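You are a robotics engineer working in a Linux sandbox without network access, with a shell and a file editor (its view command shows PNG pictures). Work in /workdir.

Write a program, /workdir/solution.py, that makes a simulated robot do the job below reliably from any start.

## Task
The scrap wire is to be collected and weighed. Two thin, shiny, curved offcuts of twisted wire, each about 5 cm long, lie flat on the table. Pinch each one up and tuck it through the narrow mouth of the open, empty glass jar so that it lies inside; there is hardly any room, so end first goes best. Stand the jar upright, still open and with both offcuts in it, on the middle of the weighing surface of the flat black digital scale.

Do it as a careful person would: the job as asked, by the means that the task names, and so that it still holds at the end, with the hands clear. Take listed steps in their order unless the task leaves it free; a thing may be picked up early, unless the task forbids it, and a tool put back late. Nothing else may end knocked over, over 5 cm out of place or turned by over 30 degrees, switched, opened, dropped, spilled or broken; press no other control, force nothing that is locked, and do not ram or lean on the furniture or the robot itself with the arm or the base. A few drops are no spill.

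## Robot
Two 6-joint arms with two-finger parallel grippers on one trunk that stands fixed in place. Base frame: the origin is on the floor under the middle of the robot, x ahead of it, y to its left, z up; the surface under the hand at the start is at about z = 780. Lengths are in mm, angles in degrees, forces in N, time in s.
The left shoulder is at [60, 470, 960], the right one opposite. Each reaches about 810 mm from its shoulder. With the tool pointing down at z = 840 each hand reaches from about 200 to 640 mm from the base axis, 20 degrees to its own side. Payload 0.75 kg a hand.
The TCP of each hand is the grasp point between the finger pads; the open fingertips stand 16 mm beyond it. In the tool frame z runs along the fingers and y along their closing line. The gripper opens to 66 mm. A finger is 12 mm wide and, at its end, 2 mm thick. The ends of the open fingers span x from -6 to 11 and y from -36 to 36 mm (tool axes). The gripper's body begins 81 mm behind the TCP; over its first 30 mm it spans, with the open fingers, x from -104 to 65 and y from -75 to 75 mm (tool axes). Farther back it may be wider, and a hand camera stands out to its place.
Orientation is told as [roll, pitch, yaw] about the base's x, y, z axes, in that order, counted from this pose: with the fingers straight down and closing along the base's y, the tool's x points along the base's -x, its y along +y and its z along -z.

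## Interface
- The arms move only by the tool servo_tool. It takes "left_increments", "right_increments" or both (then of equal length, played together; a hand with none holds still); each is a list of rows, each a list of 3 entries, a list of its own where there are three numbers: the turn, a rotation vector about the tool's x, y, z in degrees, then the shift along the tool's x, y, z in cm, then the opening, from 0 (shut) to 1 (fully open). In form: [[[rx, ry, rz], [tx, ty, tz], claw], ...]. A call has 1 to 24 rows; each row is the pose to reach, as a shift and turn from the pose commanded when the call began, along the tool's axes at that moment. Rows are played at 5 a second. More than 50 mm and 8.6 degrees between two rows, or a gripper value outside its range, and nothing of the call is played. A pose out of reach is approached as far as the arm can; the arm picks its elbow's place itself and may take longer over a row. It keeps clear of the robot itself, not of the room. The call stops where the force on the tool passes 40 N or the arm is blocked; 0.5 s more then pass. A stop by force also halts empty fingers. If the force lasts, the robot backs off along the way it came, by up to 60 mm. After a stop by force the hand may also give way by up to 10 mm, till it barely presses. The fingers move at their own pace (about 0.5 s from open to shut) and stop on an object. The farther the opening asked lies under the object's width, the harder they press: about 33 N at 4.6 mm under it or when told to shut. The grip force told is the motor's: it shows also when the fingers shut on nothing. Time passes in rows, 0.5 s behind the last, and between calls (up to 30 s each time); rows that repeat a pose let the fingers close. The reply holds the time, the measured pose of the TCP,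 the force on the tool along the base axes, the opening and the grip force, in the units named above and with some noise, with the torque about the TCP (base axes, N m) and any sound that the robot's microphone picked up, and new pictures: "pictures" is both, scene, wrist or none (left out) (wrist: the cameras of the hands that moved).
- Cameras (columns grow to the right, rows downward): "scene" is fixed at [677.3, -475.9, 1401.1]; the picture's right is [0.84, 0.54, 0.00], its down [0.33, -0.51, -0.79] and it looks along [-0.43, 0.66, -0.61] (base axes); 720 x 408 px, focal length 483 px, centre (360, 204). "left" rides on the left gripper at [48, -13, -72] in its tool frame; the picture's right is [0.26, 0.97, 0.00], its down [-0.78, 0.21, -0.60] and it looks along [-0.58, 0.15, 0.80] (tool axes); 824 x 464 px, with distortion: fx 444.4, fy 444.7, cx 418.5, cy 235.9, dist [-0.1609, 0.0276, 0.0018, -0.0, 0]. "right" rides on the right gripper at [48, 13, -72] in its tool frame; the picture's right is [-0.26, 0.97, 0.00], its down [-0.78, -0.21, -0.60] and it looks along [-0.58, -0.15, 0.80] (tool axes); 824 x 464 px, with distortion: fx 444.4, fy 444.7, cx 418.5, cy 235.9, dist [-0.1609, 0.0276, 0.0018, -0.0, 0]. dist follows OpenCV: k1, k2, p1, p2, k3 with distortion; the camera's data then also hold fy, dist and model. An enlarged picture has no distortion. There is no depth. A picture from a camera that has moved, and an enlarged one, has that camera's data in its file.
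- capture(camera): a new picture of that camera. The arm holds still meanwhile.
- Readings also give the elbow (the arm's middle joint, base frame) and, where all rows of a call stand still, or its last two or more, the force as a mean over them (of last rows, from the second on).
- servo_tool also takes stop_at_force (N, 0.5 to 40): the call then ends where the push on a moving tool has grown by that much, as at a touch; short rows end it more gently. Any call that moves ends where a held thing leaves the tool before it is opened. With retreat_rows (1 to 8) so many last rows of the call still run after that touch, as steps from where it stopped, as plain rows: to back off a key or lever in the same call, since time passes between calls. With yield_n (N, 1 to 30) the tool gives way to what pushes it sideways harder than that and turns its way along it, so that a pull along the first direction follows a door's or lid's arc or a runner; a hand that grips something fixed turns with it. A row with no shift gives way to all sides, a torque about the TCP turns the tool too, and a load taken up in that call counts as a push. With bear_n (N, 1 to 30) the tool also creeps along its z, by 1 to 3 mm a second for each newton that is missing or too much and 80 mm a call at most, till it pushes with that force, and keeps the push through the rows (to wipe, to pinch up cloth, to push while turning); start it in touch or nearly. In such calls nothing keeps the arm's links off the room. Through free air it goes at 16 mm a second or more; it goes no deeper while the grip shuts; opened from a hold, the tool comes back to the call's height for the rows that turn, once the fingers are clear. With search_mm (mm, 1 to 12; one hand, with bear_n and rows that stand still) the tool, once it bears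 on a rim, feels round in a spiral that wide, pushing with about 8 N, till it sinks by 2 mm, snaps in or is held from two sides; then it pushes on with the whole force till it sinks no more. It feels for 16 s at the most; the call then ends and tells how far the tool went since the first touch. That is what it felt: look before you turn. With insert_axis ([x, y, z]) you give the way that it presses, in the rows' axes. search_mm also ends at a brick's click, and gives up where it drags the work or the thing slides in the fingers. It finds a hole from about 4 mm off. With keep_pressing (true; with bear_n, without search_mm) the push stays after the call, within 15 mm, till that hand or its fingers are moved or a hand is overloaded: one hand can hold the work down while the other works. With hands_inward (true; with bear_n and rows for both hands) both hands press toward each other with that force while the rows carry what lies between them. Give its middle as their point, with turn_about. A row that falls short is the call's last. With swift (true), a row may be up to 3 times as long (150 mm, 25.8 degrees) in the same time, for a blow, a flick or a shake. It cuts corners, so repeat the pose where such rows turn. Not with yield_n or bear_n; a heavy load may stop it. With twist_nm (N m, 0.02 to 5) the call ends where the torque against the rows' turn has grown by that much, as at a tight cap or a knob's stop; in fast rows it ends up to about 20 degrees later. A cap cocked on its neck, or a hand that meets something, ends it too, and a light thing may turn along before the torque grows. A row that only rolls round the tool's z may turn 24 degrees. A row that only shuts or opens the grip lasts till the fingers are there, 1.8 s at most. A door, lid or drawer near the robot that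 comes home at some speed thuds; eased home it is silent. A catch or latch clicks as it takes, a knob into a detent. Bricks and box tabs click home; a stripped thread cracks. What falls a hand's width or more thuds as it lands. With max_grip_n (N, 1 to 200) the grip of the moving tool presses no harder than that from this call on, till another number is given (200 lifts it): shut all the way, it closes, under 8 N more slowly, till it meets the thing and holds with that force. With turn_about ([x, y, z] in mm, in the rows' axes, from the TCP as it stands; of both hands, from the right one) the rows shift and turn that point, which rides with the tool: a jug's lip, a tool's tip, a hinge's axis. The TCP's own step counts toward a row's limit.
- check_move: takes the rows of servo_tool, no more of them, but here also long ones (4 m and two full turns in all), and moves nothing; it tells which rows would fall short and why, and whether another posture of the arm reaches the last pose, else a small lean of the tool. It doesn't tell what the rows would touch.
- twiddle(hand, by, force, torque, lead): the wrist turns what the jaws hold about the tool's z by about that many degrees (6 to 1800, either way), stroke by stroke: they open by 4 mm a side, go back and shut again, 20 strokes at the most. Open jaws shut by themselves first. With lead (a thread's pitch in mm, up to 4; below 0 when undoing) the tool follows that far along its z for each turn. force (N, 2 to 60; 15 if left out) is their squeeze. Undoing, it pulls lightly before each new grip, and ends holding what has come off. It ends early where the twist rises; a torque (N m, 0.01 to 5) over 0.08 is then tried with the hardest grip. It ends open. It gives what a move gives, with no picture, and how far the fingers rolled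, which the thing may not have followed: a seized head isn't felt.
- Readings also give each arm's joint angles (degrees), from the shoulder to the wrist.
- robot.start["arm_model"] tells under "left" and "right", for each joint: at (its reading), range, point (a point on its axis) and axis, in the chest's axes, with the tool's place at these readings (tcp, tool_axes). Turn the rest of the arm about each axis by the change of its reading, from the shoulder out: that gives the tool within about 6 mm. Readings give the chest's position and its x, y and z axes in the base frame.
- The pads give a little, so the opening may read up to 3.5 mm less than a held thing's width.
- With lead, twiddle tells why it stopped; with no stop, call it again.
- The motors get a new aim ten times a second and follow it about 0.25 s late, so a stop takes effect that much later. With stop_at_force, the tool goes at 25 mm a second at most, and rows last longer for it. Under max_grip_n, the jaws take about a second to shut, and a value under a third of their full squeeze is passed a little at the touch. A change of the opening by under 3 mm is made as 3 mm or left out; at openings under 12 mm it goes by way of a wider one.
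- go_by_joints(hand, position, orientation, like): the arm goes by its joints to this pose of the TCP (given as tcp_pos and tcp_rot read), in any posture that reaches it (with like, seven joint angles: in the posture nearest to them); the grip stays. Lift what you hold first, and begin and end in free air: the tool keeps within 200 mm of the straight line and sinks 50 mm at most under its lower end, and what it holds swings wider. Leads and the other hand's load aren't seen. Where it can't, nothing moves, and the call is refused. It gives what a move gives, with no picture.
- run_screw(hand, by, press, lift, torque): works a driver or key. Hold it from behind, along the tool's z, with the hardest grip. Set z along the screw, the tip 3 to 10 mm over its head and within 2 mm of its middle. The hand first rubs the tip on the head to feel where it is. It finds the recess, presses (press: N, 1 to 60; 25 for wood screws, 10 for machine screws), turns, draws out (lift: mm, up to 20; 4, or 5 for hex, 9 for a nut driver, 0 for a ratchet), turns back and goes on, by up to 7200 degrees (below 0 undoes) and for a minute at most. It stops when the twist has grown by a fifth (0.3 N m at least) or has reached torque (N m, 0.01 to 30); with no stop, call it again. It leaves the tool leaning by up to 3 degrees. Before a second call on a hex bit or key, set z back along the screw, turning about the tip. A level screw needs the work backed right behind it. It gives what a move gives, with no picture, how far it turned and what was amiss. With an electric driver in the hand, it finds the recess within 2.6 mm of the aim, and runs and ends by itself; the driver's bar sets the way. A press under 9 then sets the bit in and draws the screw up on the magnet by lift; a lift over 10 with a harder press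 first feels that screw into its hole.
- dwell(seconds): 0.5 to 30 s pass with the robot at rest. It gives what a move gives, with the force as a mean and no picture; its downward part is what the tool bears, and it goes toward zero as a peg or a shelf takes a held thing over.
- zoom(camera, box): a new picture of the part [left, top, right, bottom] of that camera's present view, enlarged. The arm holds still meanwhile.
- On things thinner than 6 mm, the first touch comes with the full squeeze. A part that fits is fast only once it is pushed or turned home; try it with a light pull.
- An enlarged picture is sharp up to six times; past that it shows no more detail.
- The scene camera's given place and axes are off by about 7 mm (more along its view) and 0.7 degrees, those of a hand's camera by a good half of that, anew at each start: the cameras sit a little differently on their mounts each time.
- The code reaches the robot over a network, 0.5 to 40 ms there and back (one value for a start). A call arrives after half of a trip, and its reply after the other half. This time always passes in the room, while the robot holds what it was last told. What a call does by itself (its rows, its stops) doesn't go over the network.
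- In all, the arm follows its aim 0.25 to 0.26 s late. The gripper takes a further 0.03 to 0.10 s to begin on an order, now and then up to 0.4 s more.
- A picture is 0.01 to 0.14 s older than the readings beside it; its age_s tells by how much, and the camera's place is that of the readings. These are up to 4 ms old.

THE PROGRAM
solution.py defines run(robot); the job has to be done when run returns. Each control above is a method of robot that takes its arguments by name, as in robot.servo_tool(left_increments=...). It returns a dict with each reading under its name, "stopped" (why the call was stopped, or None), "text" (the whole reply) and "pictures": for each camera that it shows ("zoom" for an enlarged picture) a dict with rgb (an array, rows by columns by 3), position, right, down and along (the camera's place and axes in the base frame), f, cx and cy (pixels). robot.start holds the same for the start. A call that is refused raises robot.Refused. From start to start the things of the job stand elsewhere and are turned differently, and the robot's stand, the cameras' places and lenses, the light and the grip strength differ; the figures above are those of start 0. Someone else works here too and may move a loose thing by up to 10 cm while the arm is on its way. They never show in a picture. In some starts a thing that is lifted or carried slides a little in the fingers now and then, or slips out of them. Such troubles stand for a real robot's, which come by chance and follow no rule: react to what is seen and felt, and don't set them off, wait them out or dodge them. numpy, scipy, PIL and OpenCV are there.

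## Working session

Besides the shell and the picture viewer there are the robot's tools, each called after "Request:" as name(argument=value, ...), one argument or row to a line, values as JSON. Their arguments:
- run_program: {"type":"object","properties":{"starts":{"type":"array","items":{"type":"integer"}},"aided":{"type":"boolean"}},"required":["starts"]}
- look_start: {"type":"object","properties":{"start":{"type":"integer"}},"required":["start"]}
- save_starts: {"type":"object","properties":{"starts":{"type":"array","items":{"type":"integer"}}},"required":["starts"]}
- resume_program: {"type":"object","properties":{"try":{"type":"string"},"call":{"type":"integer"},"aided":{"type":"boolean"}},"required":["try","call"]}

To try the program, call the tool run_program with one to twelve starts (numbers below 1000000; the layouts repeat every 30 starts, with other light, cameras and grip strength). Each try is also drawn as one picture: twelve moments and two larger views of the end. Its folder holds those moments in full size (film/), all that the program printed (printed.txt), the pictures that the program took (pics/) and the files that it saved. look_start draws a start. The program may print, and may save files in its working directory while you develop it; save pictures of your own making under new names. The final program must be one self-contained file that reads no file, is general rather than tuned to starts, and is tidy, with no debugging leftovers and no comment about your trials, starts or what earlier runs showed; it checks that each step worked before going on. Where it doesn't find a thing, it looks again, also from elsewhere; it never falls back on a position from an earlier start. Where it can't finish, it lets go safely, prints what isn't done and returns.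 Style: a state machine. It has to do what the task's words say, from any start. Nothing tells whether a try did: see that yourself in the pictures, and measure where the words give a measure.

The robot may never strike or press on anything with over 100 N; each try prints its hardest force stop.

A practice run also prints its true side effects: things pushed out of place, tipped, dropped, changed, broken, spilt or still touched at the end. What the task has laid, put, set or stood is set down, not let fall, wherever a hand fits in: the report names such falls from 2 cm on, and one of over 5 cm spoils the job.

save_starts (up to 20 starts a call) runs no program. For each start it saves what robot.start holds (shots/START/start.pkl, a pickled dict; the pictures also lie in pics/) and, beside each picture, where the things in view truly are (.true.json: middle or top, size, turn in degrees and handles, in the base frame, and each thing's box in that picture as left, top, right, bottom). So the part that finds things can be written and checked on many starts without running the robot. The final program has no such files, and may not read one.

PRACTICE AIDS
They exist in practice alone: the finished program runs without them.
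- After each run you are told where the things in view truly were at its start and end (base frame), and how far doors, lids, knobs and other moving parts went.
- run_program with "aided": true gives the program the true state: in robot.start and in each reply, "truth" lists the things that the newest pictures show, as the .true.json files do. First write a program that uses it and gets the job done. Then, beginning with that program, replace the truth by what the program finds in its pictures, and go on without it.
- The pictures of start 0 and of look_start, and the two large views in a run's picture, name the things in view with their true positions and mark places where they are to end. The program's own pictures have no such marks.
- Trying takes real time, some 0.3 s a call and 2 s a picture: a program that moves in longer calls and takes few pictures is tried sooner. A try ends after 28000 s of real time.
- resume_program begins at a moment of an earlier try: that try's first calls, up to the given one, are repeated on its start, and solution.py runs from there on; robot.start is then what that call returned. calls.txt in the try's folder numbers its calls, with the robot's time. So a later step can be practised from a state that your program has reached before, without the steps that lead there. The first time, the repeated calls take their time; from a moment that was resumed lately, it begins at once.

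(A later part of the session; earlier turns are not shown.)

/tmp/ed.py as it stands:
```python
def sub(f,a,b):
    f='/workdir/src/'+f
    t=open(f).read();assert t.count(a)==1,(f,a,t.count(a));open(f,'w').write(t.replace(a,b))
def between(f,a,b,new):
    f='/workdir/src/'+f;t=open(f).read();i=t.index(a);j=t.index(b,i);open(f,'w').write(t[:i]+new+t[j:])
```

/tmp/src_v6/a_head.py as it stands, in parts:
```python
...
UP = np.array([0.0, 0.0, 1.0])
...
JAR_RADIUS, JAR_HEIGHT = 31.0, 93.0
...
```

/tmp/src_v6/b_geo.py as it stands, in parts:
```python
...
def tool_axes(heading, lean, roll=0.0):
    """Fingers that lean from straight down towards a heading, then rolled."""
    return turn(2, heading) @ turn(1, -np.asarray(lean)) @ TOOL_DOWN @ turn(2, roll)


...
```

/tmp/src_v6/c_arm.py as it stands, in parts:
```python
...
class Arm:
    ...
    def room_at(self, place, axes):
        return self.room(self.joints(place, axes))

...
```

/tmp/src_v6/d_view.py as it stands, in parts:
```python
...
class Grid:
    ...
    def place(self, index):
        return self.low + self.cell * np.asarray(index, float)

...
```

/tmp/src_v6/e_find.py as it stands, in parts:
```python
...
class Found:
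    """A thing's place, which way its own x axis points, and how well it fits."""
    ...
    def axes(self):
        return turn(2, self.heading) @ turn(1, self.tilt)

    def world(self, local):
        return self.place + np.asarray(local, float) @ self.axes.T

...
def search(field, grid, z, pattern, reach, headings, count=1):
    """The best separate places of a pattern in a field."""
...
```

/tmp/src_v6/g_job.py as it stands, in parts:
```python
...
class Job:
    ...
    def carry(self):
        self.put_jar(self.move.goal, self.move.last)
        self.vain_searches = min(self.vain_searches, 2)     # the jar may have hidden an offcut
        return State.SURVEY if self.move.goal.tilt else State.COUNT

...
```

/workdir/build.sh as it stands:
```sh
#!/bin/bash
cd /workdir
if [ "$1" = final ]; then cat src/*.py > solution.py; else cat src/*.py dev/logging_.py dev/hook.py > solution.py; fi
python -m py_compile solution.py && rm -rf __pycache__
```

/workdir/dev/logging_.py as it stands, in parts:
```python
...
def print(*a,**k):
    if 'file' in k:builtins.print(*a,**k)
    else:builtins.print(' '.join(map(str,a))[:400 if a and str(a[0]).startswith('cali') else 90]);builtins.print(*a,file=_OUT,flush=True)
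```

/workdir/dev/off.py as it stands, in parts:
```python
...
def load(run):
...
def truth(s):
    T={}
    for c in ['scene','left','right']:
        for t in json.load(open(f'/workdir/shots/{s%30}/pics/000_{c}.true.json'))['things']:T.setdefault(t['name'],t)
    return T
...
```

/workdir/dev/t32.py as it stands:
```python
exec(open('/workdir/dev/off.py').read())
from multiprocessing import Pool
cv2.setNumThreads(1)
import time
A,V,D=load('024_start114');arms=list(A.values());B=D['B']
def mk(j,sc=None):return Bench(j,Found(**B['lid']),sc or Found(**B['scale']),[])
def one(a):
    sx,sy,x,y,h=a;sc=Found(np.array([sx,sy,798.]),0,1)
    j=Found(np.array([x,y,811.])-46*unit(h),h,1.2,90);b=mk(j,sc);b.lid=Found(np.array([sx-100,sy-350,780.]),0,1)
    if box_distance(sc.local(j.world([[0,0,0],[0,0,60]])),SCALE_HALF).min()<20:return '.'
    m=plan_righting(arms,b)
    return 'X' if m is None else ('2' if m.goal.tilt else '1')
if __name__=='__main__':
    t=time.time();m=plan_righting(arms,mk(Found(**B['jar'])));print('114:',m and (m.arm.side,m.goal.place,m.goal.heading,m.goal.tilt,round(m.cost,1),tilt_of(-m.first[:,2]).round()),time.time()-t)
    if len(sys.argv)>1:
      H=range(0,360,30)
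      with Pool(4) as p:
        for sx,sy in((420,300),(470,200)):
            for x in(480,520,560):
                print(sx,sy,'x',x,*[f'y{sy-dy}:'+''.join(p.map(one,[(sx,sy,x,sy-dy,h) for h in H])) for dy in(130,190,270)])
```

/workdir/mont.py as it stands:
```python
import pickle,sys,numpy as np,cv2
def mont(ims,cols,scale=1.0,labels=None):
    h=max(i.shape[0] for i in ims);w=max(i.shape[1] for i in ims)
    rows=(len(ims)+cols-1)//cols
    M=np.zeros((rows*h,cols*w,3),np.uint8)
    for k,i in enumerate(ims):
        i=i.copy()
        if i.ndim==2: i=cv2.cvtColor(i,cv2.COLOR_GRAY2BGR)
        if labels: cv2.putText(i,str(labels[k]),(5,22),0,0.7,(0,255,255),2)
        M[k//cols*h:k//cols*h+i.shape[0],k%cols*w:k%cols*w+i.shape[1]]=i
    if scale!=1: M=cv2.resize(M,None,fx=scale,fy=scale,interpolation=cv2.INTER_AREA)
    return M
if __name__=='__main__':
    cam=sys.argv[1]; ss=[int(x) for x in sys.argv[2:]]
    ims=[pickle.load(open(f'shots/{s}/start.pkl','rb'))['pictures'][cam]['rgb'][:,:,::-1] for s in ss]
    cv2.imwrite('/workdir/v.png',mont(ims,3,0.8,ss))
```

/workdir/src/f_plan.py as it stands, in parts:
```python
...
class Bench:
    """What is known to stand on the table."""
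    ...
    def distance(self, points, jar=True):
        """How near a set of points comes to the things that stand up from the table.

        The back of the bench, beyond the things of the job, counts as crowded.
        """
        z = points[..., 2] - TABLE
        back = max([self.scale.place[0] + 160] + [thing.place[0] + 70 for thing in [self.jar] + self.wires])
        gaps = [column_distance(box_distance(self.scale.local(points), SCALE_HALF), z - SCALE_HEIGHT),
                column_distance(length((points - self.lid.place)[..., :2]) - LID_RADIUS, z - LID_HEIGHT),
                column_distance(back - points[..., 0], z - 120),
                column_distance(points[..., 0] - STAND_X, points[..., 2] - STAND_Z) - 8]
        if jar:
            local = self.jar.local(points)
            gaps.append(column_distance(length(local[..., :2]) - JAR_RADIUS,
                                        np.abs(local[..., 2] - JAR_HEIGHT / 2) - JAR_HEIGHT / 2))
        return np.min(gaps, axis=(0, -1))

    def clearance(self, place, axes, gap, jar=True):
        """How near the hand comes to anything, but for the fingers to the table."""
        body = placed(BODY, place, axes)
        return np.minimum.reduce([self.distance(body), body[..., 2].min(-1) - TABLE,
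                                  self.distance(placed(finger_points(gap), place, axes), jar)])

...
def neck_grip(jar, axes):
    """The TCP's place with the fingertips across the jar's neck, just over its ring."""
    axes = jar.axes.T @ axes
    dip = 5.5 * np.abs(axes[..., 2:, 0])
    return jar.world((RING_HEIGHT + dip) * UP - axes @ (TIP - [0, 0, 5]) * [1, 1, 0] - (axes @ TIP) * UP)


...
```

```bash
cd /workdir; cat > dev/t33.py <<'E'
exec(open('/workdir/dev/off.py').read())
A,V,D=load('024_start114');arms=list(A.values());B=D['B'];j=Found(**B['jar']);b=Bench(j,Found(**B['lid']),Found(**B['scale']),[])
a=arms[0]
for tw in(-30,-15,0,15,30):
  for roll in(0,180):
    o=''
    for lean in range(80,136,10):
        ax=j.axes@tool_axes(tw,lean,roll);p=neck_grip(j,ax)
        o+=f' | L{lean} r{a.room_at(p,ax):.0f}/{a.room_at(p+45*UP,ax):.0f} c{b.clearance(p,ax,66,False):.0f}'
    print(tw,roll,o)
print(V[0].arm.side,[ (t['name'],t['centre']) for t in truth(114).values()])
E
python dev/t33.py
```

```text
-30 0  | L80 r-99/-99 c-62 | L90 r-99/-99 c-57 | L100 r-99/-99 c-53 | L110 r-8/-99 c-53 | L120 r8/12 c-51 | L130 r14/19 c-46
-30 180  | L80 r-99/-99 c-60 | L90 r-99/-99 c-56 | L100 r-99/-99 c-54 | L110 r-0/-4 c-52 | L120 r10/14 c-51 | L130 r15/19 c-41
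-15 0  | L80 r-99/-99 c-50 | L90 r-99/-99 c-47 | L100 r-99/-99 c-42 | L110 r10/13 c-38 | L120 r17/20 c-32 | L130 r20/25 c-28
-15 180  | L80 r-99/-99 c-48 | L90 r-99/-99 c-45 | L100 r-9/-99 c-40 | L110 r12/15 c-35 | L120 r18/21 c-30 | L130 r21/25 c-31
0 0  | L80 r-99/-99 c-37 | L90 r-99/-99 c-32 | L100 r9/7 c-28 | L110 r18/21 c-23 | L120 r23/27 c-18 | L130 r16/20 c-12
0 180  | L80 r-99/-99 c-35 | L90 r-99/-99 c-30 | L100 r11/12 c-25 | L110 r19/22 c-22 | L120 r23/27 c-16 | L130 r15/19 c-10
15 0  | L80 r-99/-99 c-24 | L90 r2/-5 c-18 | L100 r15/18 c-13 | L110 r22/26 c-8 | L120 r12/18 c-3 | L130 r-0/5 c1
15 180  | L80 r-99/-99 c-21 | L90 r7/3 c-16 | L100 r8/9 c-10 | L110 r11/12 c-5 | L120 r11/17 c-1 | L130 r-1/4 c2
30 0  | L80 r-99/-99 c-9 | L90 r9/12 c-3 | L100 r17/21 c2 | L110 r22/27 c3 | L120 r6/10 c4 | L130 r-7/-6 c5
30 180  | L80 r-99/-99 c-6 | L90 r-5/-2 c0 | L100 r-9/-5 c2 | L110 r-3/-7 c3 | L120 r5/-10 c4 | L130 r-15/-7 c3Traceback (most recent call last):
  File "/workdir/dev/t33.py", line 11, in <module>
    print(V[0].arm.side,[ (t['name'],t['centre']) for t in truth(114).values()])
                                     ~^^^^^^^^^^
KeyError: 'centre'
```

```bash
cd /workdir; python - <<'E'
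exec(open('/tmp/ed.py').read())
sub('f_plan.py','''        back = max([self.scale.place[0] + 160] + [thing.place[0] + 70 for thing in [self.jar] + self.wires])
''','''        things = [self.jar.world(JAR_HEIGHT * UP)] + [thing.place for thing in [self.jar] + self.wires]
        back = max(self.scale.place[0] + 160, np.max(things, 0)[0] + 70)
''')
E
sed -i 's/for x in(480,520,560)/for x in(520,560)/' dev/t32.py; time python dev/t32.py 1; grep -n 'the held thing\|left the tool' runs/024_start114/calls.txt | head; tail -48 runs/024_start114/calls.txt | head -12
```

```text
114: ('left', array([526.5, 160. , 811. ]), 180, 90, np.float64(3.1), np.float64(18.0)) 0.9665396213531494
420 300 x 520 y170:22222111...2 y110:222111111122 y30:221111111212
420 300 x 560 y170:222X111112.2 y110:221111111222 y30:221111112122
470 200 x 520 y70:22X12111...2 y10:221111111112 y-70:222211111112
470 200 x 560 y70:2XXX2111...2 y10:222111111112 y-70:222111111112
216 390.3 s servo_tool
217 390.3 s capture
218 393.9 s servo_tool
219 393.9 s capture
220 395.1 s servo_tool
221 396.8 s servo_tool
222 397.5 s servo_tool
223 399.1 s servo_tool
224 400.6 s servo_tool
225 404.0 s servo_tool
226 404.8 s servo_tool
227 406.3 s servo_tool
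real	1m35.999s
user	2m58.159s
sys	0m0.361s
```

```bash
cd /workdir; cat > dev/resume_shim.py <<'E'

_run=run
def run(robot):
    st=dict(robot.start)
    if 'arm_model' not in st:st['arm_model']=_MODEL
    st.setdefault('chest position',_CHEST)
    st['pictures']={s:robot.capture(camera=s)['pictures'][s] for s in('left','right')}
    class R:
        start=st
        def __getattr__(self,n):return getattr(robot,n)
    _run(R())
E
./build.sh; python - <<'E' >> solution.py
import pickle,json,numpy as np
s=pickle.load(open('/workdir/runs/024_start114/log.pkl','rb'))['start']
print('\n_MODEL=',json.loads(json.dumps(s['arm_model'],default=lambda a:np.asarray(a).tolist())));print('_CHEST=',list(map(float,s['chest position'])))
E
cat dev/resume_shim.py >> solution.py; python -m py_compile solution.py; cp -r src /tmp/src_v7
```

```text
(no output)
```

Request:
resume_program(
  try="024_start114",
  call=227,
)

```text
start 114: the program ran to its end; ended at 820 s after 227 calls; force stops 1, the hardest at 43 N; side effects: none; picture: runs/025_start114/film.png
truly, at the start (base frame, mm): twisted copper offcut middle [525.0, -26.0, 781.0], turned 27.0 degrees; empty bead jar middle [504.0, 84.0, 826.0], turned 70.0 degrees; twisted brass offcut middle [284.0, 45.0, 781.0], turned -15.0 degrees; bead scale pan top [438.0, 300.0, 798.0], turned -90.0 degrees; lid of the empty bead jar middle [320.0, -50.0, 787.0], turned -90.0 degrees; bead scale tare button middle [334.0, 245.0, 799.0], slid to -0.0 (shut 0.0, open 2.0); bead scale middle [420.0, 300.0, 789.0], turned -90.0 degrees; coiler crank middle [605.0, 362.0, 899.0], turned to 0.0 degrees (shut 0.0, open 360.0); tree pendant in its resin mould middle [605.0, 5.0, 786.0], turned -90.0 degrees
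truly, at the end (base frame, mm): twisted copper offcut middle [435.0, 302.0, 803.0], turned -165.0 degrees; empty bead jar middle [438.0, 299.0, 844.0], turned 59.0 degrees; twisted brass offcut middle [435.0, 297.0, 803.0], turned 17.0 degrees; bead scale pan top [438.0, 300.0, 798.0], turned -90.0 degrees; coiler crank middle [605.0, 362.0, 899.0], turned to 0.0 degrees (shut 0.0, open 360.0); bead scale middle [420.0, 300.0, 789.0], turned -90.0 degrees; flat copper tree middle [608.0, -461.0, 821.0], turned -90.0 degrees; bead scale tare button middle [334.0, 245.0, 799.0], slid to -0.0 (shut 0.0, open 2.0); trailing bead plant middle [603.0, -347.0, 837.0], turned -90.0 degrees; little copper tree middle [611.0, -553.0, 820.0], turned -90.0 degrees; small bead plant middle [592.0, -635.0, 815.0], turned -90.0 degrees; lime bead wisteria middle [712.0, -494.0, 850.0], turned -90.0 degrees; mixed chip tree middle [710.0, -367.0, 843.0], turned -90.0 degrees; bronze bead tree middle [698.0, -587.0, 820.0], turned -90.0 degrees; black chip tree middle [676.0, -687.0, 838.0], turned -90.0 degrees; garnet chip tree middle [612.0, -741.0, 821.0], turned -90.0 degrees
truly, parts that move: bead scale tare button slides from 0 (shut) to 2 (open) mm: -0 at the start, -0 to -0 on the way, -0 at the end; coiler crank turns from 0 (shut) to 360 (open) degrees: 0 at the start, 0 to 0 on the way, 0 at the end; coiler reel turns from 0 (shut) to 360 (open) degrees: 0 at the start, 0 to 0 on the way, 0 at the end; turntable switch slides from 0 (shut) to 16 (open) mm: 0 at the start, 0 to 0 on the way, 0 at the end
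Trouble in CARRY: stopped in row 5 (left hand): the held thing left the tool; the commande
Trouble in CARRY: stopped in row 5 (left hand): the held thing left the tool; the commande
cali surv choo gras carr surv choo gras carr reco surv choo gras carr coun choo chec gras carr reco surv coun choo chec gras carr coun choo insp with
```

```bash
cd /workdir; python - <<'E'
import glob,re
for f in sorted(glob.glob('runs/01[3-6]*/log.txt')+glob.glob('runs/02[3-5]*/log.txt')):
    t=open(f).read();out=[]
    for m in re.finditer(r'gap ([\d.]+) F[^\n]*\n== carry[^\n]*\n(.*?)(?=\n==)',t,re.S):
        body=m.group(2);slip='left the tool' in body or 'no longer held' in body
        n=len(re.findall(r'\n    [lr] ','\n'+body));r=re.search(r'row (\d+)',body)
        q=re.search(r'q \[([^\]]*)\]',body).group(1).split();side=re.search(r'    ([lr]) ',body).group(1)
        out.append(f"{side}{m.group(1)}"+(f"*c{n}r{r.group(1) if r else '?'}" if slip else ''))
    if any('*' in o for o in out):print(f.split('/')[1],' '.join(out))
    elif out:print('   ok',f.split('/')[1][9:],' '.join(out),end=';')
E
```

```text
   ok 39 l46.1 l46.1;   ok 75 l45.5 l45.2;   ok 81 l45.5;   ok 87 l46.3;   ok 103 l47.1;   ok 104 l46.0;   ok 106 l45.1;   ok 108 l45.3;   ok 109 l45.1;   ok 110 l46.2;014_start112 l45.6*c2r7 l45.0
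   ok 113 l45.6 l45.2;   ok 114 l45.9;   ok 116 l46.0;014_start94 l45.7*c2r6Traceback (most recent call last):
  File "<stdin>", line 7, in <module>
AttributeError: 'NoneType' object has no attribute 'group'
```

```bash
cd /workdir; cat > dev/slips.py <<'E'
import glob,re,sys
for f in sorted(f for p in sys.argv[1:] for f in glob.glob(f'/workdir/runs/{p}*/log.txt')):
    t=open(f).read();out=[]
    for m in re.finditer(r'gap ([\d.]+) F[^\n]*\n== carry[^\n]*\n(.*?)(?=\n==)',t,re.S):
        body=m.group(2);slip='left the tool' in body or 'no longer held' in body
        T=re.findall(r'\n    ([lr]) (\d+) tcp.* t ([\d.]+)','\n'+body);r=re.search(r'row (\d+)',body)
        if not T:continue
        out.append(f"{T[0][0]}{m.group(1)}"+(f"*call{len(T)}row{r.group(1) if r else '?'}/{T[-1][1]}" if slip else ''))
    n=f.split('/')[3]
    if any('*' in o for o in out):print('\n',n,' '.join(out))
    elif out:print(' ok',n[9:],' '.join(out),end=';')
E
python dev/slips.py 014 015 016 023 024 025
```

```text
 ok 103 l47.1; ok 104 l46.0; ok 106 l45.1; ok 108 l45.3; ok 109 l45.1; ok 110 l46.2;
 014_start112 l45.6*call2row7/10 l45.0
 ok 113 l45.6 l45.2; ok 114 l45.9; ok 116 l46.0;
 014_start94 l45.7*call2row6/12

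 015_start29 r46.0*call1row5/5 r45.6
 ok 115 l45.9; ok 29 l45.8 l45.2;
 016_start37 r46.1 l44.9*call2row9/18 l44.9
 ok 42 r46.2 l45.9; ok 51 l46.1 l44.6; ok 63 r44.9 l46.1; ok 66 l44.9 l45.1;
 016_start70 l44.6*call2row6/18 l47.2 l46.2 l44.6
 ok 103 l46.4; ok 115 r51.0; ok 2 l46.2; ok 29 l46.6; ok 8 l46.2;
 024_start114 l45.9*call2row12/18
 ok 115 l44.5; ok 17 l45.4;
 025_start114 l46.2 l45.9*call1row5/5 l46.2 l46.6*call1row5/5 l46.2
```

```bash
cd /workdir; ./build.sh; tail -3 solution.py
```

```text
    except Exception:dbg(traceback.format_exc());raise
    finally:
        print(' '.join(s[:4] for s in _SEQ));dump(robot,errors=[a.error for a in job.arms],B=_snap(job))
```

Request:
run_program(
  starts=[120,121,122,123,124,125,126,127,128,129,130,131],
)

```text
start 120: the program ran to its end; ended at 220 s after 115 calls; force stops 0; side effects: none; picture: runs/026_start120/film.png
truly, at the start (base frame, mm): twisted copper offcut middle [507.0, -66.0, 781.0], turned -25.0 degrees; empty bead jar middle [509.0, 105.0, 826.0], turned 4.0 degrees; twisted brass offcut middle [340.0, 38.0, 781.0], turned 6.0 degrees; bead scale pan top [438.0, 250.0, 798.0], turned -90.0 degrees; bead scale tare button middle [334.0, 195.0, 799.0], slid to -0.0 (shut 0.0, open 2.0); lid of the empty bead jar middle [320.0, -100.0, 787.0], turned -90.0 degrees; bead scale middle [420.0, 250.0, 789.0], turned -90.0 degrees; coiler crank middle [605.0, 312.0, 899.0], turned to 0.0 degrees (shut 0.0, open 360.0); tree pendant in its resin mould middle [605.0, -45.0, 786.0], turned -90.0 degrees; bead dish middle [700.0, 200.0, 806.0], turned -90.0 degrees; coiler reel middle [678.0, 400.0, 820.0], turned to 0.0 degrees (shut 0.0, open 360.0); pliers middle [671.0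, 32.0, 788.0], turned 0.0 degrees
truly, at the end (base frame, mm): twisted copper offcut middle [445.0, 245.0, 803.0], turned -123.0 degrees; empty bead jar middle [438.0, 250.0, 844.0], turned 28.0 degrees; twisted brass offcut middle [439.0, 261.0, 805.0], turned 172.0 degrees; bead scale pan top [438.0, 250.0, 798.0], turned -90.0 degrees; coiler crank middle [605.0, 312.0, 899.0], turned to 0.0 degrees (shut 0.0, open 360.0); trailing bead plant middle [603.0, -397.0, 837.0], turned -90.0 degrees; flat copper tree middle [608.0, -511.0, 821.0], turned -90.0 degrees; bead scale middle [420.0, 250.0, 789.0], turned -90.0 degrees; little copper tree middle [611.0, -603.0, 820.0], turned -90.0 degrees; bead scale tare button middle [334.0, 195.0, 799.0], slid to -0.0 (shut 0.0, open 2.0); coiler reel middle [678.0, 400.0, 820.0], turned to 0.0 degrees (shut 0.0, open 360.0); mixed chip tree middle [710.0, -417.0, 843.0], turned -90.0 degrees; small bead plant middle [592.0, -685.0, 815.0], turned -90.0 degrees; lime bead wisteria middle [712.0, -544.0, 850.0], turned -90.0 degrees; lacy copper tree middle [651.0, -289.0, 846.0], turned -90.0 degrees; dusting brush middle [605.0, 680.0, 788.0], turned -90.0 degrees
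truly, parts that move: bead scale tare button slides from 0 (shut) to 2 (open) mm: -0 at the start, -0 to -0 on the way, -0 at the end; coiler crank turns from 0 (shut) to 360 (open) degrees: 0 at the start, 0 to 0 on the way, 0 at the end; coiler reel turns from 0 (shut) to 360 (open) degrees: 0 at the start, 0 to 0 on the way, 0 at the end; turntable switch slides from 0 (shut) to 16 (open) mm: 0 at the start, 0 to 0 on the way, 0 at the end
cali surv coun choo appr pinc lift aim tuck coun choo appr pinc lift aim tuck coun choo chec gras carr coun choo insp with

start 121: the program ran to its end; ended at 219 s after 115 calls; force stops 0; side effects: none; picture: runs/026_start121/film.png
truly, at the start (base frame, mm): twisted copper offcut middle [477.0, -96.0, 781.0], turned -119.0 degrees; empty bead jar middle [473.0, 56.0, 826.0], turned 168.0 degrees; twisted brass offcut middle [274.0, -29.0, 781.0], turned -130.0 degrees; bead scale pan top [438.0, 250.0, 798.0], turned -90.0 degrees; lid of the empty bead jar middle [320.0, -100.0, 787.0], turned -90.0 degrees; bead scale tare button middle [334.0, 195.0, 799.0], slid to -0.0 (shut 0.0, open 2.0); bead scale middle [420.0, 250.0, 789.0], turned -90.0 degrees; coiler crank middle [605.0, 312.0, 899.0], turned to 0.0 degrees (shut 0.0, open 360.0); tree pendant in its resin mould middle [605.0, -45.0, 786.0], turned -90.0 degrees
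truly, at the end (base frame, mm): twisted copper offcut middle [444.0, 248.0, 803.0], turned 53.0 degrees; empty bead jar middle [440.0, 250.0, 844.0], turned -176.0 degrees; twisted brass offcut middle [451.0, 243.0, 805.0], turned -109.0 degrees; bead scale pan top [438.0, 250.0, 798.0], turned -90.0 degrees; coiler crank middle [605.0, 312.0, 899.0], turned to 0.0 degrees (shut 0.0, open 360.0); trailing bead plant middle [603.0, -397.0, 837.0], turned -90.0 degrees; flat copper tree middle [608.0, -511.0, 821.0], turned -90.0 degrees; bead scale middle [420.0, 250.0, 789.0], turned -90.0 degrees; little copper tree middle [611.0, -604.0, 820.0], turned -90.0 degrees; bead scale tare button middle [334.0, 195.0, 799.0], slid to -0.0 (shut 0.0, open 2.0); coiler reel middle [678.0, 400.0, 820.0], turned to 0.0 degrees (shut 0.0, open 360.0); mixed chip tree middle [710.0, -417.0, 843.0], turned -90.0 degrees; small bead plant middle [592.0, -686.0, 815.0], turned -90.0 degrees; lime bead wisteria middle [712.0, -544.0, 850.0], turned -90.0 degrees; lacy copper tree middle [651.0, -289.0, 846.0], turned -90.0 degrees
truly, parts that move: bead scale tare button slides from 0 (shut) to 2 (open) mm: -0 at the start, -0 to -0 on the way, -0 at the end; coiler crank turns from 0 (shut) to 360 (open) degrees: 0 at the start, 0 to 0 on the way, 0 at the end; coiler reel turns from 0 (shut) to 360 (open) degrees: 0 at the start, 0 to 0 on the way, 0 at the end; turntable switch slides from 0 (shut) to 16 (open) mm: 0 at the start, 0 to 0 on the way, 0 at the end
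cali surv coun choo appr pinc lift aim tuck coun choo appr pinc lift aim tuck coun choo chec gras carr coun choo insp with

start 122: the program ran to its end; ended at 207 s after 113 calls; force stops 0; side effects: none; picture: runs/026_start122/film.png
truly, at the start (base frame, mm): twisted copper offcut middle [509.0, -239.0, 781.0], turned -136.0 degrees; empty bead jar middle [520.0, 28.0, 826.0], turned -151.0 degrees; twisted brass offcut middle [395.0, 5.0, 781.0], turned -70.0 degrees; bead scale pan top [438.0, 200.0, 798.0], turned -90.0 degrees; lid of the empty bead jar middle [320.0, -150.0, 787.0], turned -90.0 degrees; bead scale tare button middle [334.0, 145.0, 799.0], slid to -0.0 (shut 0.0, open 2.0); bead scale middle [420.0, 200.0, 789.0], turned -90.0 degrees; tree pendant in its resin mould middle [605.0, -95.0, 786.0], turned -90.0 degrees; coiler crank middle [605.0, 262.0, 899.0], turned to 0.0 degrees (shut 0.0, open 360.0); lacy copper tree middle [651.0, -339.0, 846.0], turned -90.0 degrees
truly, at the end (base frame, mm): twisted copper offcut middle [448.0, 199.0, 803.0], turned 89.0 degrees; empty bead jar middle [437.0, 198.0, 844.0], turned -142.0 degrees; twisted brass offcut middle [436.0, 199.0, 803.0], turned -93.0 degrees; bead scale pan top [438.0, 200.0, 798.0], turned -90.0 degrees; trailing bead plant middle [603.0, -447.0, 837.0], turned -90.0 degrees; coiler crank middle [605.0, 262.0, 899.0], turned to 0.0 degrees (shut 0.0, open 360.0); flat copper tree middle [608.0, -561.0, 821.0], turned -90.0 degrees; mixed chip tree middle [710.0, -467.0, 843.0], turned -90.0 degrees; dusting brush middle [605.0, 630.0, 788.0], turned -90.0 degrees; bead scale middle [420.0, 200.0, 789.0], turned -90.0 degrees; lacy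 copper tree middle [651.0, -339.0, 846.0], turned -90.0 degrees; little copper tree middle [611.0, -653.0, 820.0], turned -90.0 degrees; coiler reel middle [678.0, 350.0, 820.0], turned to 0.0 degrees (shut 0.0, open 360.0); lime bead wisteria middle [712.0, -594.0, 850.0], turned -90.0 degrees; olive pebble tree middle [738.0, -366.0, 850.0], turned -90.0 degrees; bead scale tare button middle [334.0, 145.0, 799.0], slid to -0.0 (shut 0.0, open 2.0)
truly, parts that move: bead scale tare button slides from 0 (shut) to 2 (open) mm: -0 at the start, -0 to -0 on the way, -0 at the end; coiler crank turns from 0 (shut) to 360 (open) degrees: 0 at the start, 0 to 0 on the way, 0 at the end; coiler reel turns from 0 (shut) to 360 (open) degrees: 0 at the start, 0 to 0 on the way, 0 at the end; turntable switch slides from 0 (shut) to 16 (open) mm: 0 at the start, 0 to 0 on the way, 0 at the end; turntable plate turns from 0 (shut) to 360 (open) degrees: 0 at the start, 0 to 0 on the way, 0 at the end
cali surv coun choo appr pinc lift aim tuck coun choo appr pinc lift aim tuck coun choo chec gras carr coun choo insp with

start 123: the program ran to its end; ended at 210 s after 115 calls; force stops 0; side effects: none; picture: runs/026_start123/film.png
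truly, at the start (base frame, mm): twisted copper offcut middle [545.0, 67.0, 781.0], turned -111.0 degrees; empty bead jar middle [399.0, 50.0, 826.0], turned -137.0 degrees; twisted brass offcut middle [483.0, 15.0, 781.0], turned -73.0 degrees; bead scale pan top [488.0, 250.0, 798.0], turned -90.0 degrees; lid of the empty bead jar middle [370.0, -100.0, 787.0], turned -90.0 degrees; bead scale tare button middle [384.0, 195.0, 799.0], slid to -0.0 (shut 0.0, open 2.0); bead scale middle [470.0, 250.0, 789.0], turned -90.0 degrees; coiler crank middle [655.0, 312.0, 899.0], turned to 0.0 degrees (shut 0.0, open 360.0)
truly, at the end (base frame, mm): twisted copper offcut middle [480.0, 237.0, 803.0], turned 130.0 degrees; empty bead jar middle [491.0, 249.0, 844.0], turned -103.0 degrees; twisted brass offcut middle [488.0, 253.0, 805.0], turned 49.0 degrees; bead scale pan top [488.0, 250.0, 798.0], turned -90.0 degrees; coiler crank middle [655.0, 312.0, 899.0], turned to 0.0 degrees (shut 0.0, open 360.0); trailing bead plant middle [653.0, -397.0, 837.0], turned -90.0 degrees; bead scale middle [470.0, 250.0, 789.0], turned -90.0 degrees; flat copper tree middle [658.0, -511.0, 821.0], turned -90.0 degrees; bead scale tare button middle [384.0, 195.0, 799.0], slid to -0.0 (shut 0.0, open 2.0); little copper tree middle [661.0, -603.0, 820.0], turned -90.0 degrees; small bead plant middle [642.0, -685.0, 815.0], turned -90.0 degrees; mixed chip tree middle [760.0, -417.0, 843.0], turned -90.0 degrees
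truly, parts that move: bead scale tare button slides from 0 (shut) to 2 (open) mm: -0 at the start, -0 to -0 on the way, -0 at the end; coiler crank turns from 0 (shut) to 360 (open) degrees: 0 at the start, 0 to 0 on the way, 0 at the end; coiler reel turns from 0 (shut) to 360 (open) degrees: 0 at the start, 0 to 0 on the way, 0 at the end; turntable switch slides from 0 (shut) to 16 (open) mm: 0 at the start, 0 to 0 on the way, 0 at the end
cali surv coun choo appr pinc lift aim tuck coun choo appr pinc lift aim tuck coun choo chec gras carr coun choo insp with

start 124: the program ran to its end; ended at 190 s after 108 calls; force stops 0; side effects: none; picture: runs/026_start124/film.png
truly, at the start (base frame, mm): twisted copper offcut middle [467.0, -53.0, 781.0], turned -74.0 degrees; empty bead jar middle [476.0, 42.0, 826.0], turned 65.0 degrees; twisted brass offcut middle [366.0, 79.0, 781.0], turned -100.0 degrees; bead scale pan top [488.0, 250.0, 798.0], turned -90.0 degrees; bead scale tare button middle [384.0, 195.0, 799.0], slid to -0.0 (shut 0.0, open 2.0); lid of the empty bead jar middle [370.0, -100.0, 787.0], turned -90.0 degrees; bead scale middle [470.0, 250.0, 789.0], turned -90.0 degrees; coiler crank middle [655.0, 312.0, 899.0], turned to 0.0 degrees (shut 0.0, open 360.0)
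truly, at the end (base frame, mm): twisted copper offcut middle [486.0, 238.0, 803.0], turned 166.0 degrees; empty bead jar middle [488.0, 248.0, 844.0], turned 84.0 degrees; twisted brass offcut middle [484.0, 252.0, 805.0], turned -122.0 degrees; bead scale pan top [488.0, 250.0, 798.0], turned -90.0 degrees; coiler crank middle [655.0, 312.0, 899.0], turned to 0.0 degrees (shut 0.0, open 360.0); bead scale middle [470.0, 250.0, 789.0], turned -90.0 degrees; trailing bead plant middle [653.0, -397.0, 837.0], turned -90.0 degrees; bead scale tare button middle [384.0, 195.0, 799.0], slid to -0.0 (shut 0.0, open 2.0); flat copper tree middle [658.0, -511.0, 821.0], turned -90.0 degrees; little copper tree middle [661.0, -604.0, 820.0], turned -90.0 degrees; small bead plant middle [642.0, -686.0, 815.0], turned -90.0 degrees; coiler reel middle [728.0, 400.0, 820.0], turned to 0.0 degrees (shut 0.0, open 360.0)
truly, parts that move: bead scale tare button slides from 0 (shut) to 2 (open) mm: -0 at the start, -0 to -0 on the way, -0 at the end; coiler crank turns from 0 (shut) to 360 (open) degrees: 0 at the start, 0 to 0 on the way, 0 at the end; coiler reel turns from 0 (shut) to 360 (open) degrees: 0 at the start, 0 to 0 on the way, 0 at the end; turntable switch slides from 0 (shut) to 16 (open) mm: 0 at the start, 0 to 0 on the way, 0 at the end
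cali surv coun choo appr pinc lift aim tuck coun choo appr pinc lift aim tuck coun choo chec gras carr coun choo insp with

start 125: the program ran to its end; ended at 216 s after 113 calls; force stops 0; side effects: none; picture: runs/026_start125/film.png
truly, at the start (base frame, mm): twisted copper offcut middle [407.0, -79.0, 781.0], turned 18.0 degrees; empty bead jar middle [452.0, 58.0, 826.0], turned 99.0 degrees; twisted brass offcut middle [364.0, -1.0, 781.0], turned 96.0 degrees; bead scale pan top [438.0, 250.0, 798.0], turned -90.0 degrees; bead scale tare button middle [334.0, 195.0, 799.0], slid to -0.0 (shut 0.0, open 2.0); lid of the empty bead jar middle [320.0, -100.0, 787.0], turned -90.0 degrees; bead scale middle [420.0, 250.0, 789.0], turned -90.0 degrees; coiler crank middle [605.0, 312.0, 899.0], turned to 0.0 degrees (shut 0.0, open 360.0); tree pendant in its resin mould middle [605.0, -45.0, 786.0], turned -90.0 degrees
truly, at the end (base frame, mm): twisted copper offcut middle [435.0, 250.0, 805.0], turned -54.0 degrees; empty bead jar middle [440.0, 250.0, 844.0], turned 114.0 degrees; twisted brass offcut middle [444.0, 247.0, 803.0], turned -144.0 degrees; bead scale pan top [438.0, 250.0, 798.0], turned -90.0 degrees; coiler crank middle [605.0, 312.0, 899.0], turned to 0.0 degrees (shut 0.0, open 360.0); trailing bead plant middle [603.0, -397.0, 837.0], turned -90.0 degrees; flat copper tree middle [608.0, -511.0, 821.0], turned -90.0 degrees; bead scale middle [420.0, 250.0, 789.0], turned -90.0 degrees; little copper tree middle [611.0, -604.0, 820.0], turned -90.0 degrees; bead scale tare button middle [334.0, 195.0, 799.0], slid to -0.0 (shut 0.0, open 2.0); coiler reel middle [678.0, 400.0, 820.0], turned to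 0.0 degrees (shut 0.0, open 360.0); mixed chip tree middle [710.0, -417.0, 843.0], turned -90.0 degrees; lime bead wisteria middle [712.0, -544.0, 850.0], turned -90.0 degrees; lacy copper tree middle [651.0, -289.0, 846.0], turned -90.0 degrees; dusting brush middle [605.0, 680.0, 788.0], turned -90.0 degrees; turquoise sapling set in fresh resin middle [688.0, 568.0, 830.0], turned -90.0 degrees
truly, parts that move: bead scale tare button slides from 0 (shut) to 2 (open) mm: -0 at the start, -0 to -0 on the way, -0 at the end; coiler crank turns from 0 (shut) to 360 (open) degrees: 0 at the start, 0 to 0 on the way, 0 at the end; coiler reel turns from 0 (shut) to 360 (open) degrees: 0 at the start, 0 to 0 on the way, 0 at the end; turntable switch slides from 0 (shut) to 16 (open) mm: 0 at the start, 0 to 0 on the way, 0 at the end
cali surv coun choo appr pinc lift aim tuck coun choo appr pinc lift aim tuck coun choo chec gras carr coun choo insp with

start 126: the program ran to its end; ended at 497 s after 273 calls; force stops 0; side effects: none; picture: runs/026_start126/film.png
truly, at the start (base frame, mm): twisted copper offcut middle [435.0, -139.0, 781.0], turned 169.0 degrees; empty bead jar middle [371.0, 101.0, 826.0], turned 100.0 degrees; twisted brass offcut middle [290.0, 57.0, 781.0], turned -1.0 degrees; bead scale pan top [438.0, 300.0, 798.0], turned -90.0 degrees; lid of the empty bead jar middle [320.0, -50.0, 787.0], turned -90.0 degrees; bead scale tare button middle [334.0, 245.0, 799.0], slid to -0.0 (shut 0.0, open 2.0); bead scale middle [420.0, 300.0, 789.0], turned -90.0 degrees; coiler crank middle [605.0, 362.0, 899.0], turned to 0.0 degrees (shut 0.0, open 360.0); tree pendant in its resin mould middle [605.0, 5.0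, 786.0], turned -90.0 degrees
truly, at the end (base frame, mm): twisted copper offcut middle [433.0, 307.0, 803.0], turned 34.0 degrees; empty bead jar middle [440.0, 300.0, 844.0], turned 126.0 degrees; twisted brass offcut middle [441.0, 297.0, 805.0], turned 79.0 degrees; bead scale pan top [438.0, 300.0, 798.0], turned -90.0 degrees; coiler crank middle [605.0, 362.0, 899.0], turned to 0.0 degrees (shut 0.0, open 360.0); bead scale middle [420.0, 300.0, 789.0], turned -90.0 degrees; flat copper tree middle [608.0, -461.0, 821.0], turned -90.0 degrees; bead scale tare button middle [334.0, 245.0, 799.0], slid to -0.0 (shut 0.0, open 2.0); trailing bead plant middle [603.0, -347.0, 837.0], turned -90.0 degrees; little copper tree middle [611.0, -554.0, 820.0], turned -90.0 degrees; small bead plant middle [592.0, -636.0, 815.0], turned -90.0 degrees; coiler reel middle [678.0, 450.0, 820.0], turned to 0.0 degrees (shut 0.0, open 360.0); lime bead wisteria middle [712.0, -494.0, 850.0], turned -90.0 degrees; mixed chip tree middle [710.0, -367.0, 843.0], turned -90.0 degrees; bronze bead tree middle [698.0, -587.0, 820.0], turned -90.0 degrees; black chip tree middle [676.0, -687.0, 838.0], turned -90.0 degrees
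truly, parts that move: bead scale tare button slides from 0 (shut) to 2 (open) mm: -0 at the start, -0 to -0 on the way, -0 at the end; coiler crank turns from 0 (shut) to 360 (open) degrees: 0 at the start, 0 to 0 on the way, 0 at the end; coiler reel turns from 0 (shut) to 360 (open) degrees: 0 at the start, 0 to 0 on the way, 0 at the end; turntable switch slides from 0 (shut) to 16 (open) mm: 0 at the start, 0 to 0 on the way, 0 at the end
cali surv coun choo appr coun surv coun choo appr coun surv coun choo appr pinc lift aim tuck coun choo appr pinc lift aim lay_ surv coun choo appr pinc lift aim tuck coun choo chec gras carr coun choo insp with

start 127: the program ran to its end; ended at 375 s after 215 calls; force stops 0; side effects: none; picture: runs/026_start127/film.png
truly, at the start (base frame, mm): twisted copper offcut middle [330.0, -12.0, 781.0], turned 58.0 degrees; empty bead jar middle [406.0, 14.0, 826.0], turned 165.0 degrees; twisted brass offcut middle [496.0, -43.0, 781.0], turned -93.0 degrees; bead scale pan top [438.0, 250.0, 798.0], turned -90.0 degrees; bead scale tare button middle [334.0, 195.0, 799.0], slid to -0.0 (shut 0.0, open 2.0); lid of the empty bead jar middle [320.0, -100.0, 787.0], turned -90.0 degrees; bead scale middle [420.0, 250.0, 789.0], turned -90.0 degrees; coiler crank middle [605.0, 312.0, 899.0], turned to 0.0 degrees (shut 0.0, open 360.0); tree pendant in its resin mould middle [605.0, -45.0, 786.0], turned -90.0 degrees
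truly, at the end (base frame, mm): twisted copper offcut middle [444.0, 246.0, 803.0], turned -84.0 degrees; empty bead jar middle [437.0, 247.0, 844.0], turned -173.0 degrees; twisted brass offcut middle [443.0, 257.0, 805.0], turned -27.0 degrees; bead scale pan top [438.0, 250.0, 798.0], turned -90.0 degrees; coiler crank middle [605.0, 312.0, 899.0], turned to 0.0 degrees (shut 0.0, open 360.0); trailing bead plant middle [603.0, -397.0, 837.0], turned -90.0 degrees; flat copper tree middle [608.0, -511.0, 821.0], turned -90.0 degrees; bead scale middle [420.0, 250.0, 789.0], turned -90.0 degrees; little copper tree middle [611.0, -604.0, 820.0], turned -90.0 degrees; bead scale tare button middle [334.0, 195.0, 799.0], slid to -0.0 (shut 0.0, open 2.0); coiler reel middle [678.0, 400.0, 820.0], turned to 0.0 degrees (shut 0.0, open 360.0); mixed chip tree middle [710.0, -417.0, 843.0], turned -90.0 degrees; small bead plant middle [592.0, -686.0, 815.0], turned -90.0 degrees; lime bead wisteria middle [712.0, -544.0, 850.0], turned -90.0 degrees; dusting brush middle [605.0, 680.0, 788.0], turned -90.0 degrees; lacy copper tree middle [651.0, -289.0, 846.0], turned -90.0 degrees
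truly, parts that move: bead scale tare button slides from 0 (shut) to 2 (open) mm: -0 at the start, -0 to -0 on the way, -0 at the end; coiler crank turns from 0 (shut) to 360 (open) degrees: 0 at the start, 0 to 0 on the way, 0 at the end; coiler reel turns from 0 (shut) to 360 (open) degrees: 0 at the start, 0 to 0 on the way, 0 at the end; turntable switch slides from 0 (shut) to 16 (open) mm: 0 at the start, 0 to 0 on the way, 0 at the end
cali surv coun choo appr pinc lift aim tuck coun choo appr pinc lift aim lay_ surv coun choo appr coun surv coun choo appr pinc lift aim tuck coun choo chec gras carr coun choo insp with

start 128: the program ran to its end; ended at 429 s after 227 calls; force stops 0; side effects: none; picture: runs/026_start128/film.png
truly, at the start (base frame, mm): twisted copper offcut middle [493.0, -30.0, 781.0], turned -109.0 degrees; empty bead jar middle [330.0, 68.0, 826.0], turned -66.0 degrees; twisted brass offcut middle [410.0, -64.0, 781.0], turned 45.0 degrees; bead scale pan top [438.0, 250.0, 798.0], turned -90.0 degrees; bead scale tare button middle [334.0, 195.0, 799.0], slid to -0.0 (shut 0.0, open 2.0); bead scale middle [420.0, 250.0, 789.0], turned -90.0 degrees; lid of the empty bead jar middle [320.0, -100.0, 787.0], turned -90.0 degrees; coiler crank middle [605.0, 312.0, 899.0], turned to 0.0 degrees (shut 0.0, open 360.0); bead dish middle [700.0, 200.0, 806.0], turned -90.0 degrees; coiler reel middle [678.0, 400.0, 820.0], turned to 0.0 degrees (shut 0.0, open 360.0); tree pendant in its resin mould middle [605.0, -45.0, 786.0], turned -90.0 degrees; pliers middle [671.0, 32.0, 788.0], turned 0.0 degrees
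truly, at the end (base frame, mm): twisted copper offcut middle [448.0, 235.0, 803.0], turned 18.0 degrees; empty bead jar middle [441.0, 247.0, 844.0], turned 28.0 degrees; twisted brass offcut middle [435.0, 232.0, 803.0], turned 156.0 degrees; bead scale pan top [438.0, 250.0, 798.0], turned -90.0 degrees; trailing bead plant middle [603.0, -397.0, 837.0], turned -90.0 degrees; flat copper tree middle [608.0, -511.0, 821.0], turned -90.0 degrees; bead scale middle [420.0, 250.0, 789.0], turned -90.0 degrees; little copper tree middle [611.0, -603.0, 820.0], turned -90.0 degrees; bead scale tare button middle [334.0, 195.0, 799.0], slid to -0.0 (shut 0.0, open 2.0); mixed chip tree middle [710.0, -417.0, 843.0], turned -90.0 degrees; small bead plant middle [592.0, -685.0, 815.0], turned -90.0 degrees; lime bead wisteria middle [712.0, -544.0, 850.0], turned -90.0 degrees; lacy copper tree middle [651.0, -289.0, 846.0], turned -90.0 degrees; bronze bead tree middle [698.0, -637.0, 820.0], turned -90.0 degrees
truly, parts that move: bead scale tare button slides from 0 (shut) to 2 (open) mm: -0 at the start, -0 to -0 on the way, -0 at the end; coiler crank turns from 0 (shut) to 360 (open) degrees: 0 at the start, 0 to 0 on the way, 0 at the end; coiler reel turns from 0 (shut) to 360 (open) degrees: 0 at the start, 0 to 0 on the way, 0 at the end; turntable switch slides from 0 (shut) to 16 (open) mm: 0 at the start, 0 to 0 on the way, 0 at the end
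Trouble in CARRY: stopped in row 7 (left hand): the held thing left the tool; the commande
cali surv coun choo appr pinc lift aim tuck coun choo appr pinc lift aim tuck coun choo chec gras carr reco surv choo gras carr surv choo gras carr coun choo chec gras carr coun choo insp with

start 129: the program ran to its end; ended at 394 s after 203 calls; force stops 0; side effects: none; picture: runs/026_start129/film.png
truly, at the start (base frame, mm): twisted copper offcut middle [539.0, 30.0, 781.0], turned 134.0 degrees; empty bead jar middle [457.0, 102.0, 826.0], turned 149.0 degrees; twisted brass offcut middle [578.0, -49.0, 781.0], turned -80.0 degrees; bead scale pan top [488.0, 250.0, 798.0], turned -90.0 degrees; bead scale tare button middle [384.0, 195.0, 799.0], slid to -0.0 (shut 0.0, open 2.0); lid of the empty bead jar middle [370.0, -100.0, 787.0], turned -90.0 degrees; bead scale middle [470.0, 250.0, 789.0], turned -90.0 degrees; coiler crank middle [655.0, 312.0, 899.0], turned to 0.0 degrees (shut 0.0, open 360.0)
truly, at the end (base frame, mm): twisted copper offcut middle [493.0, 249.0, 807.0], turned 95.0 degrees; empty bead jar middle [488.0, 247.0, 844.0], turned 165.0 degrees; twisted brass offcut middle [493.0, 248.0, 803.0], turned 99.0 degrees; bead scale pan top [488.0, 250.0, 798.0], turned -90.0 degrees; coiler crank middle [655.0, 312.0, 899.0], turned to 0.0 degrees (shut 0.0, open 360.0); bead scale middle [470.0, 250.0, 789.0], turned -90.0 degrees; trailing bead plant middle [653.0, -397.0, 837.0], turned -90.0 degrees; flat copper tree middle [658.0, -511.0, 821.0], turned -90.0 degrees; bead scale tare button middle [384.0, 195.0, 799.0], slid to -0.0 (shut 0.0, open 2.0); little copper tree middle [661.0, -604.0, 820.0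], turned -90.0 degrees; small bead plant middle [642.0, -686.0, 815.0], turned -90.0 degrees
truly, parts that move: bead scale tare button slides from 0 (shut) to 2 (open) mm: -0 at the start, -0 to -0 on the way, -0 at the end; coiler crank turns from 0 (shut) to 360 (open) degrees: 0 at the start, 0 to 0 on the way, 0 at the end; coiler reel turns from 0 (shut) to 360 (open) degrees: 0 at the start, 0 to 0 on the way, 0 at the end; turntable switch slides from 0 (shut) to 16 (open) mm: 0 at the start, 0 to 0 on the way, 0 at the end
cali surv coun choo appr pinc lift aim lay_ surv coun choo appr pinc lift aim tuck coun choo gras carr coun choo appr pinc lift aim tuck coun choo chec gras carr coun choo insp with

start 130: the program ran to its end; ended at 186 s after 107 calls; force stops 0; side effects: none; picture: runs/026_start130/film.png
truly, at the start (base frame, mm): twisted copper offcut middle [401.0, -121.0, 781.0], turned 1.0 degrees; empty bead jar middle [404.0, 90.0, 826.0], turned -19.0 degrees; twisted brass offcut middle [319.0, 93.0, 781.0], turned -52.0 degrees; bead scale pan top [438.0, 300.0, 798.0], turned -90.0 degrees; lid of the empty bead jar middle [320.0, -50.0, 787.0], turned -90.0 degrees; bead scale tare button middle [334.0, 245.0, 799.0], slid to -0.0 (shut 0.0, open 2.0); bead scale middle [420.0, 300.0, 789.0], turned -90.0 degrees; tree pendant in its resin mould middle [605.0, 5.0, 786.0], turned -90.0 degrees; coiler crank middle [605.0, 362.0, 899.0], turned to 0.0 degrees (shut 0.0, open 360.0)
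truly, at the end (base frame, mm): twisted copper offcut middle [440.0, 297.0, 803.0], turned -162.0 degrees; empty bead jar middle [438.0, 298.0, 844.0], turned 4.0 degrees; twisted brass offcut middle [443.0, 285.0, 805.0], turned -152.0 degrees; bead scale pan top [438.0, 300.0, 798.0], turned -90.0 degrees; coiler crank middle [605.0, 362.0, 899.0], turned to 0.0 degrees (shut 0.0, open 360.0); bead scale middle [420.0, 300.0, 789.0], turned -90.0 degrees; flat copper tree middle [608.0, -461.0, 821.0], turned -90.0 degrees; trailing bead plant middle [603.0, -347.0, 837.0], turned -90.0 degrees; bead scale tare button middle [334.0, 245.0, 799.0], slid to -0.0 (shut 0.0, open 2.0); little copper tree middle [611.0, -554.0, 820.0], turned -90.0 degrees; small bead plant middle [592.0, -636.0, 815.0], turned -90.0 degrees; coiler reel middle [678.0, 450.0, 820.0], turned to 0.0 degrees (shut 0.0, open 360.0); lime bead wisteria middle [712.0, -494.0, 850.0], turned -90.0 degrees; mixed chip tree middle [710.0, -367.0, 843.0], turned -90.0 degrees; bronze bead tree middle [698.0, -587.0, 820.0], turned -90.0 degrees; black chip tree middle [676.0, -687.0, 838.0], turned -90.0 degrees
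truly, parts that move: bead scale tare button slides from 0 (shut) to 2 (open) mm: -0 at the start, -0 to -0 on the way, -0 at the end; coiler crank turns from 0 (shut) to 360 (open) degrees: 0 at the start, 0 to 0 on the way, 0 at the end; coiler reel turns from 0 (shut) to 360 (open) degrees: 0 at the start, 0 to 0 on the way, 0 at the end; turntable switch slides from 0 (shut) to 16 (open) mm: 0 at the start, 0 to 0 on the way, 0 at the end
cali surv coun choo appr pinc lift aim tuck coun choo appr pinc lift aim tuck coun choo chec gras carr coun choo insp with

start 131: the program ran to its end; ended at 329 s after 182 calls; force stops 0; side effects: none; picture: runs/026_start131/film.png
truly, at the start (base frame, mm): twisted copper offcut middle [391.0, -186.0, 781.0], turned 145.0 degrees; empty bead jar middle [388.0, 3.0, 826.0], turned 118.0 degrees; twisted brass offcut middle [393.0, -109.0, 781.0], turned 144.0 degrees; bead scale pan top [438.0, 200.0, 798.0], turned -90.0 degrees; bead scale tare button middle [334.0, 145.0, 799.0], slid to -0.0 (shut 0.0, open 2.0); lid of the empty bead jar middle [320.0, -150.0, 787.0], turned -90.0 degrees; bead scale middle [420.0, 200.0, 789.0], turned -90.0 degrees; coiler crank middle [605.0, 262.0, 899.0], turned to 0.0 degrees (shut 0.0, open 360.0); tree pendant in its resin mould middle [605.0, -95.0, 786.0], turned -90.0 degrees
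truly, at the end (base frame, mm): twisted copper offcut middle [420.0, 201.0, 805.0], turned -100.0 degrees; empty bead jar middle [437.0, 199.0, 844.0], turned 109.0 degrees; twisted brass offcut middle [442.0, 214.0, 803.0], turned 160.0 degrees; bead scale pan top [438.0, 200.0, 798.0], turned -90.0 degrees; trailing bead plant middle [603.0, -447.0, 837.0], turned -90.0 degrees; coiler crank middle [605.0, 262.0, 899.0], turned to 0.0 degrees (shut 0.0, open 360.0); flat copper tree middle [608.0, -561.0, 821.0], turned -90.0 degrees; dusting brush middle [605.0, 630.0, 788.0], turned -90.0 degrees; mixed chip tree middle [710.0, -467.0, 843.0], turned -90.0 degrees; bead scale middle [420.0, 200.0, 789.0], turned -90.0 degrees; lacy copper tree middle [651.0, -339.0, 846.0], turned -90.0 degrees; little copper tree middle [611.0, -653.0, 820.0], turned -90.0 degrees; coiler reel middle [678.0, 350.0, 820.0], turned to 0.0 degrees (shut 0.0, open 360.0); turquoise sapling set in fresh resin middle [688.0, 519.0, 830.0], turned -90.0 degrees; lime bead wisteria middle [712.0, -594.0, 850.0], turned -90.0 degrees; olive pebble tree middle [738.0, -366.0, 850.0], turned -90.0 degrees
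truly, parts that move: bead scale tare button slides from 0 (shut) to 2 (open) mm: -0 at the start, -0 to -0 on the way, -0 at the end; coiler crank turns from 0 (shut) to 360 (open) degrees: 0 at the start, 0 to 0 on the way, 0 at the end; coiler reel turns from 0 (shut) to 360 (open) degrees: 0 at the start, 0 to 0 on the way, 0 at the end; turntable switch slides from 0 (shut) to 16 (open) mm: 0 at the start, 0 to 0 on the way, 0 at the end; turntable plate turns from 0 (shut) to 360 (open) degrees: 0 at the start, 0 to 0 on the way, 0 at the end
Trouble in CARRY: stopped in row 11 (left hand): the held thing left the tool; the command
cali surv coun choo appr pinc lift aim tuck coun choo appr pinc lift aim tuck coun choo chec gras carr reco surv choo gras carr coun choo chec gras carr coun choo insp with
```

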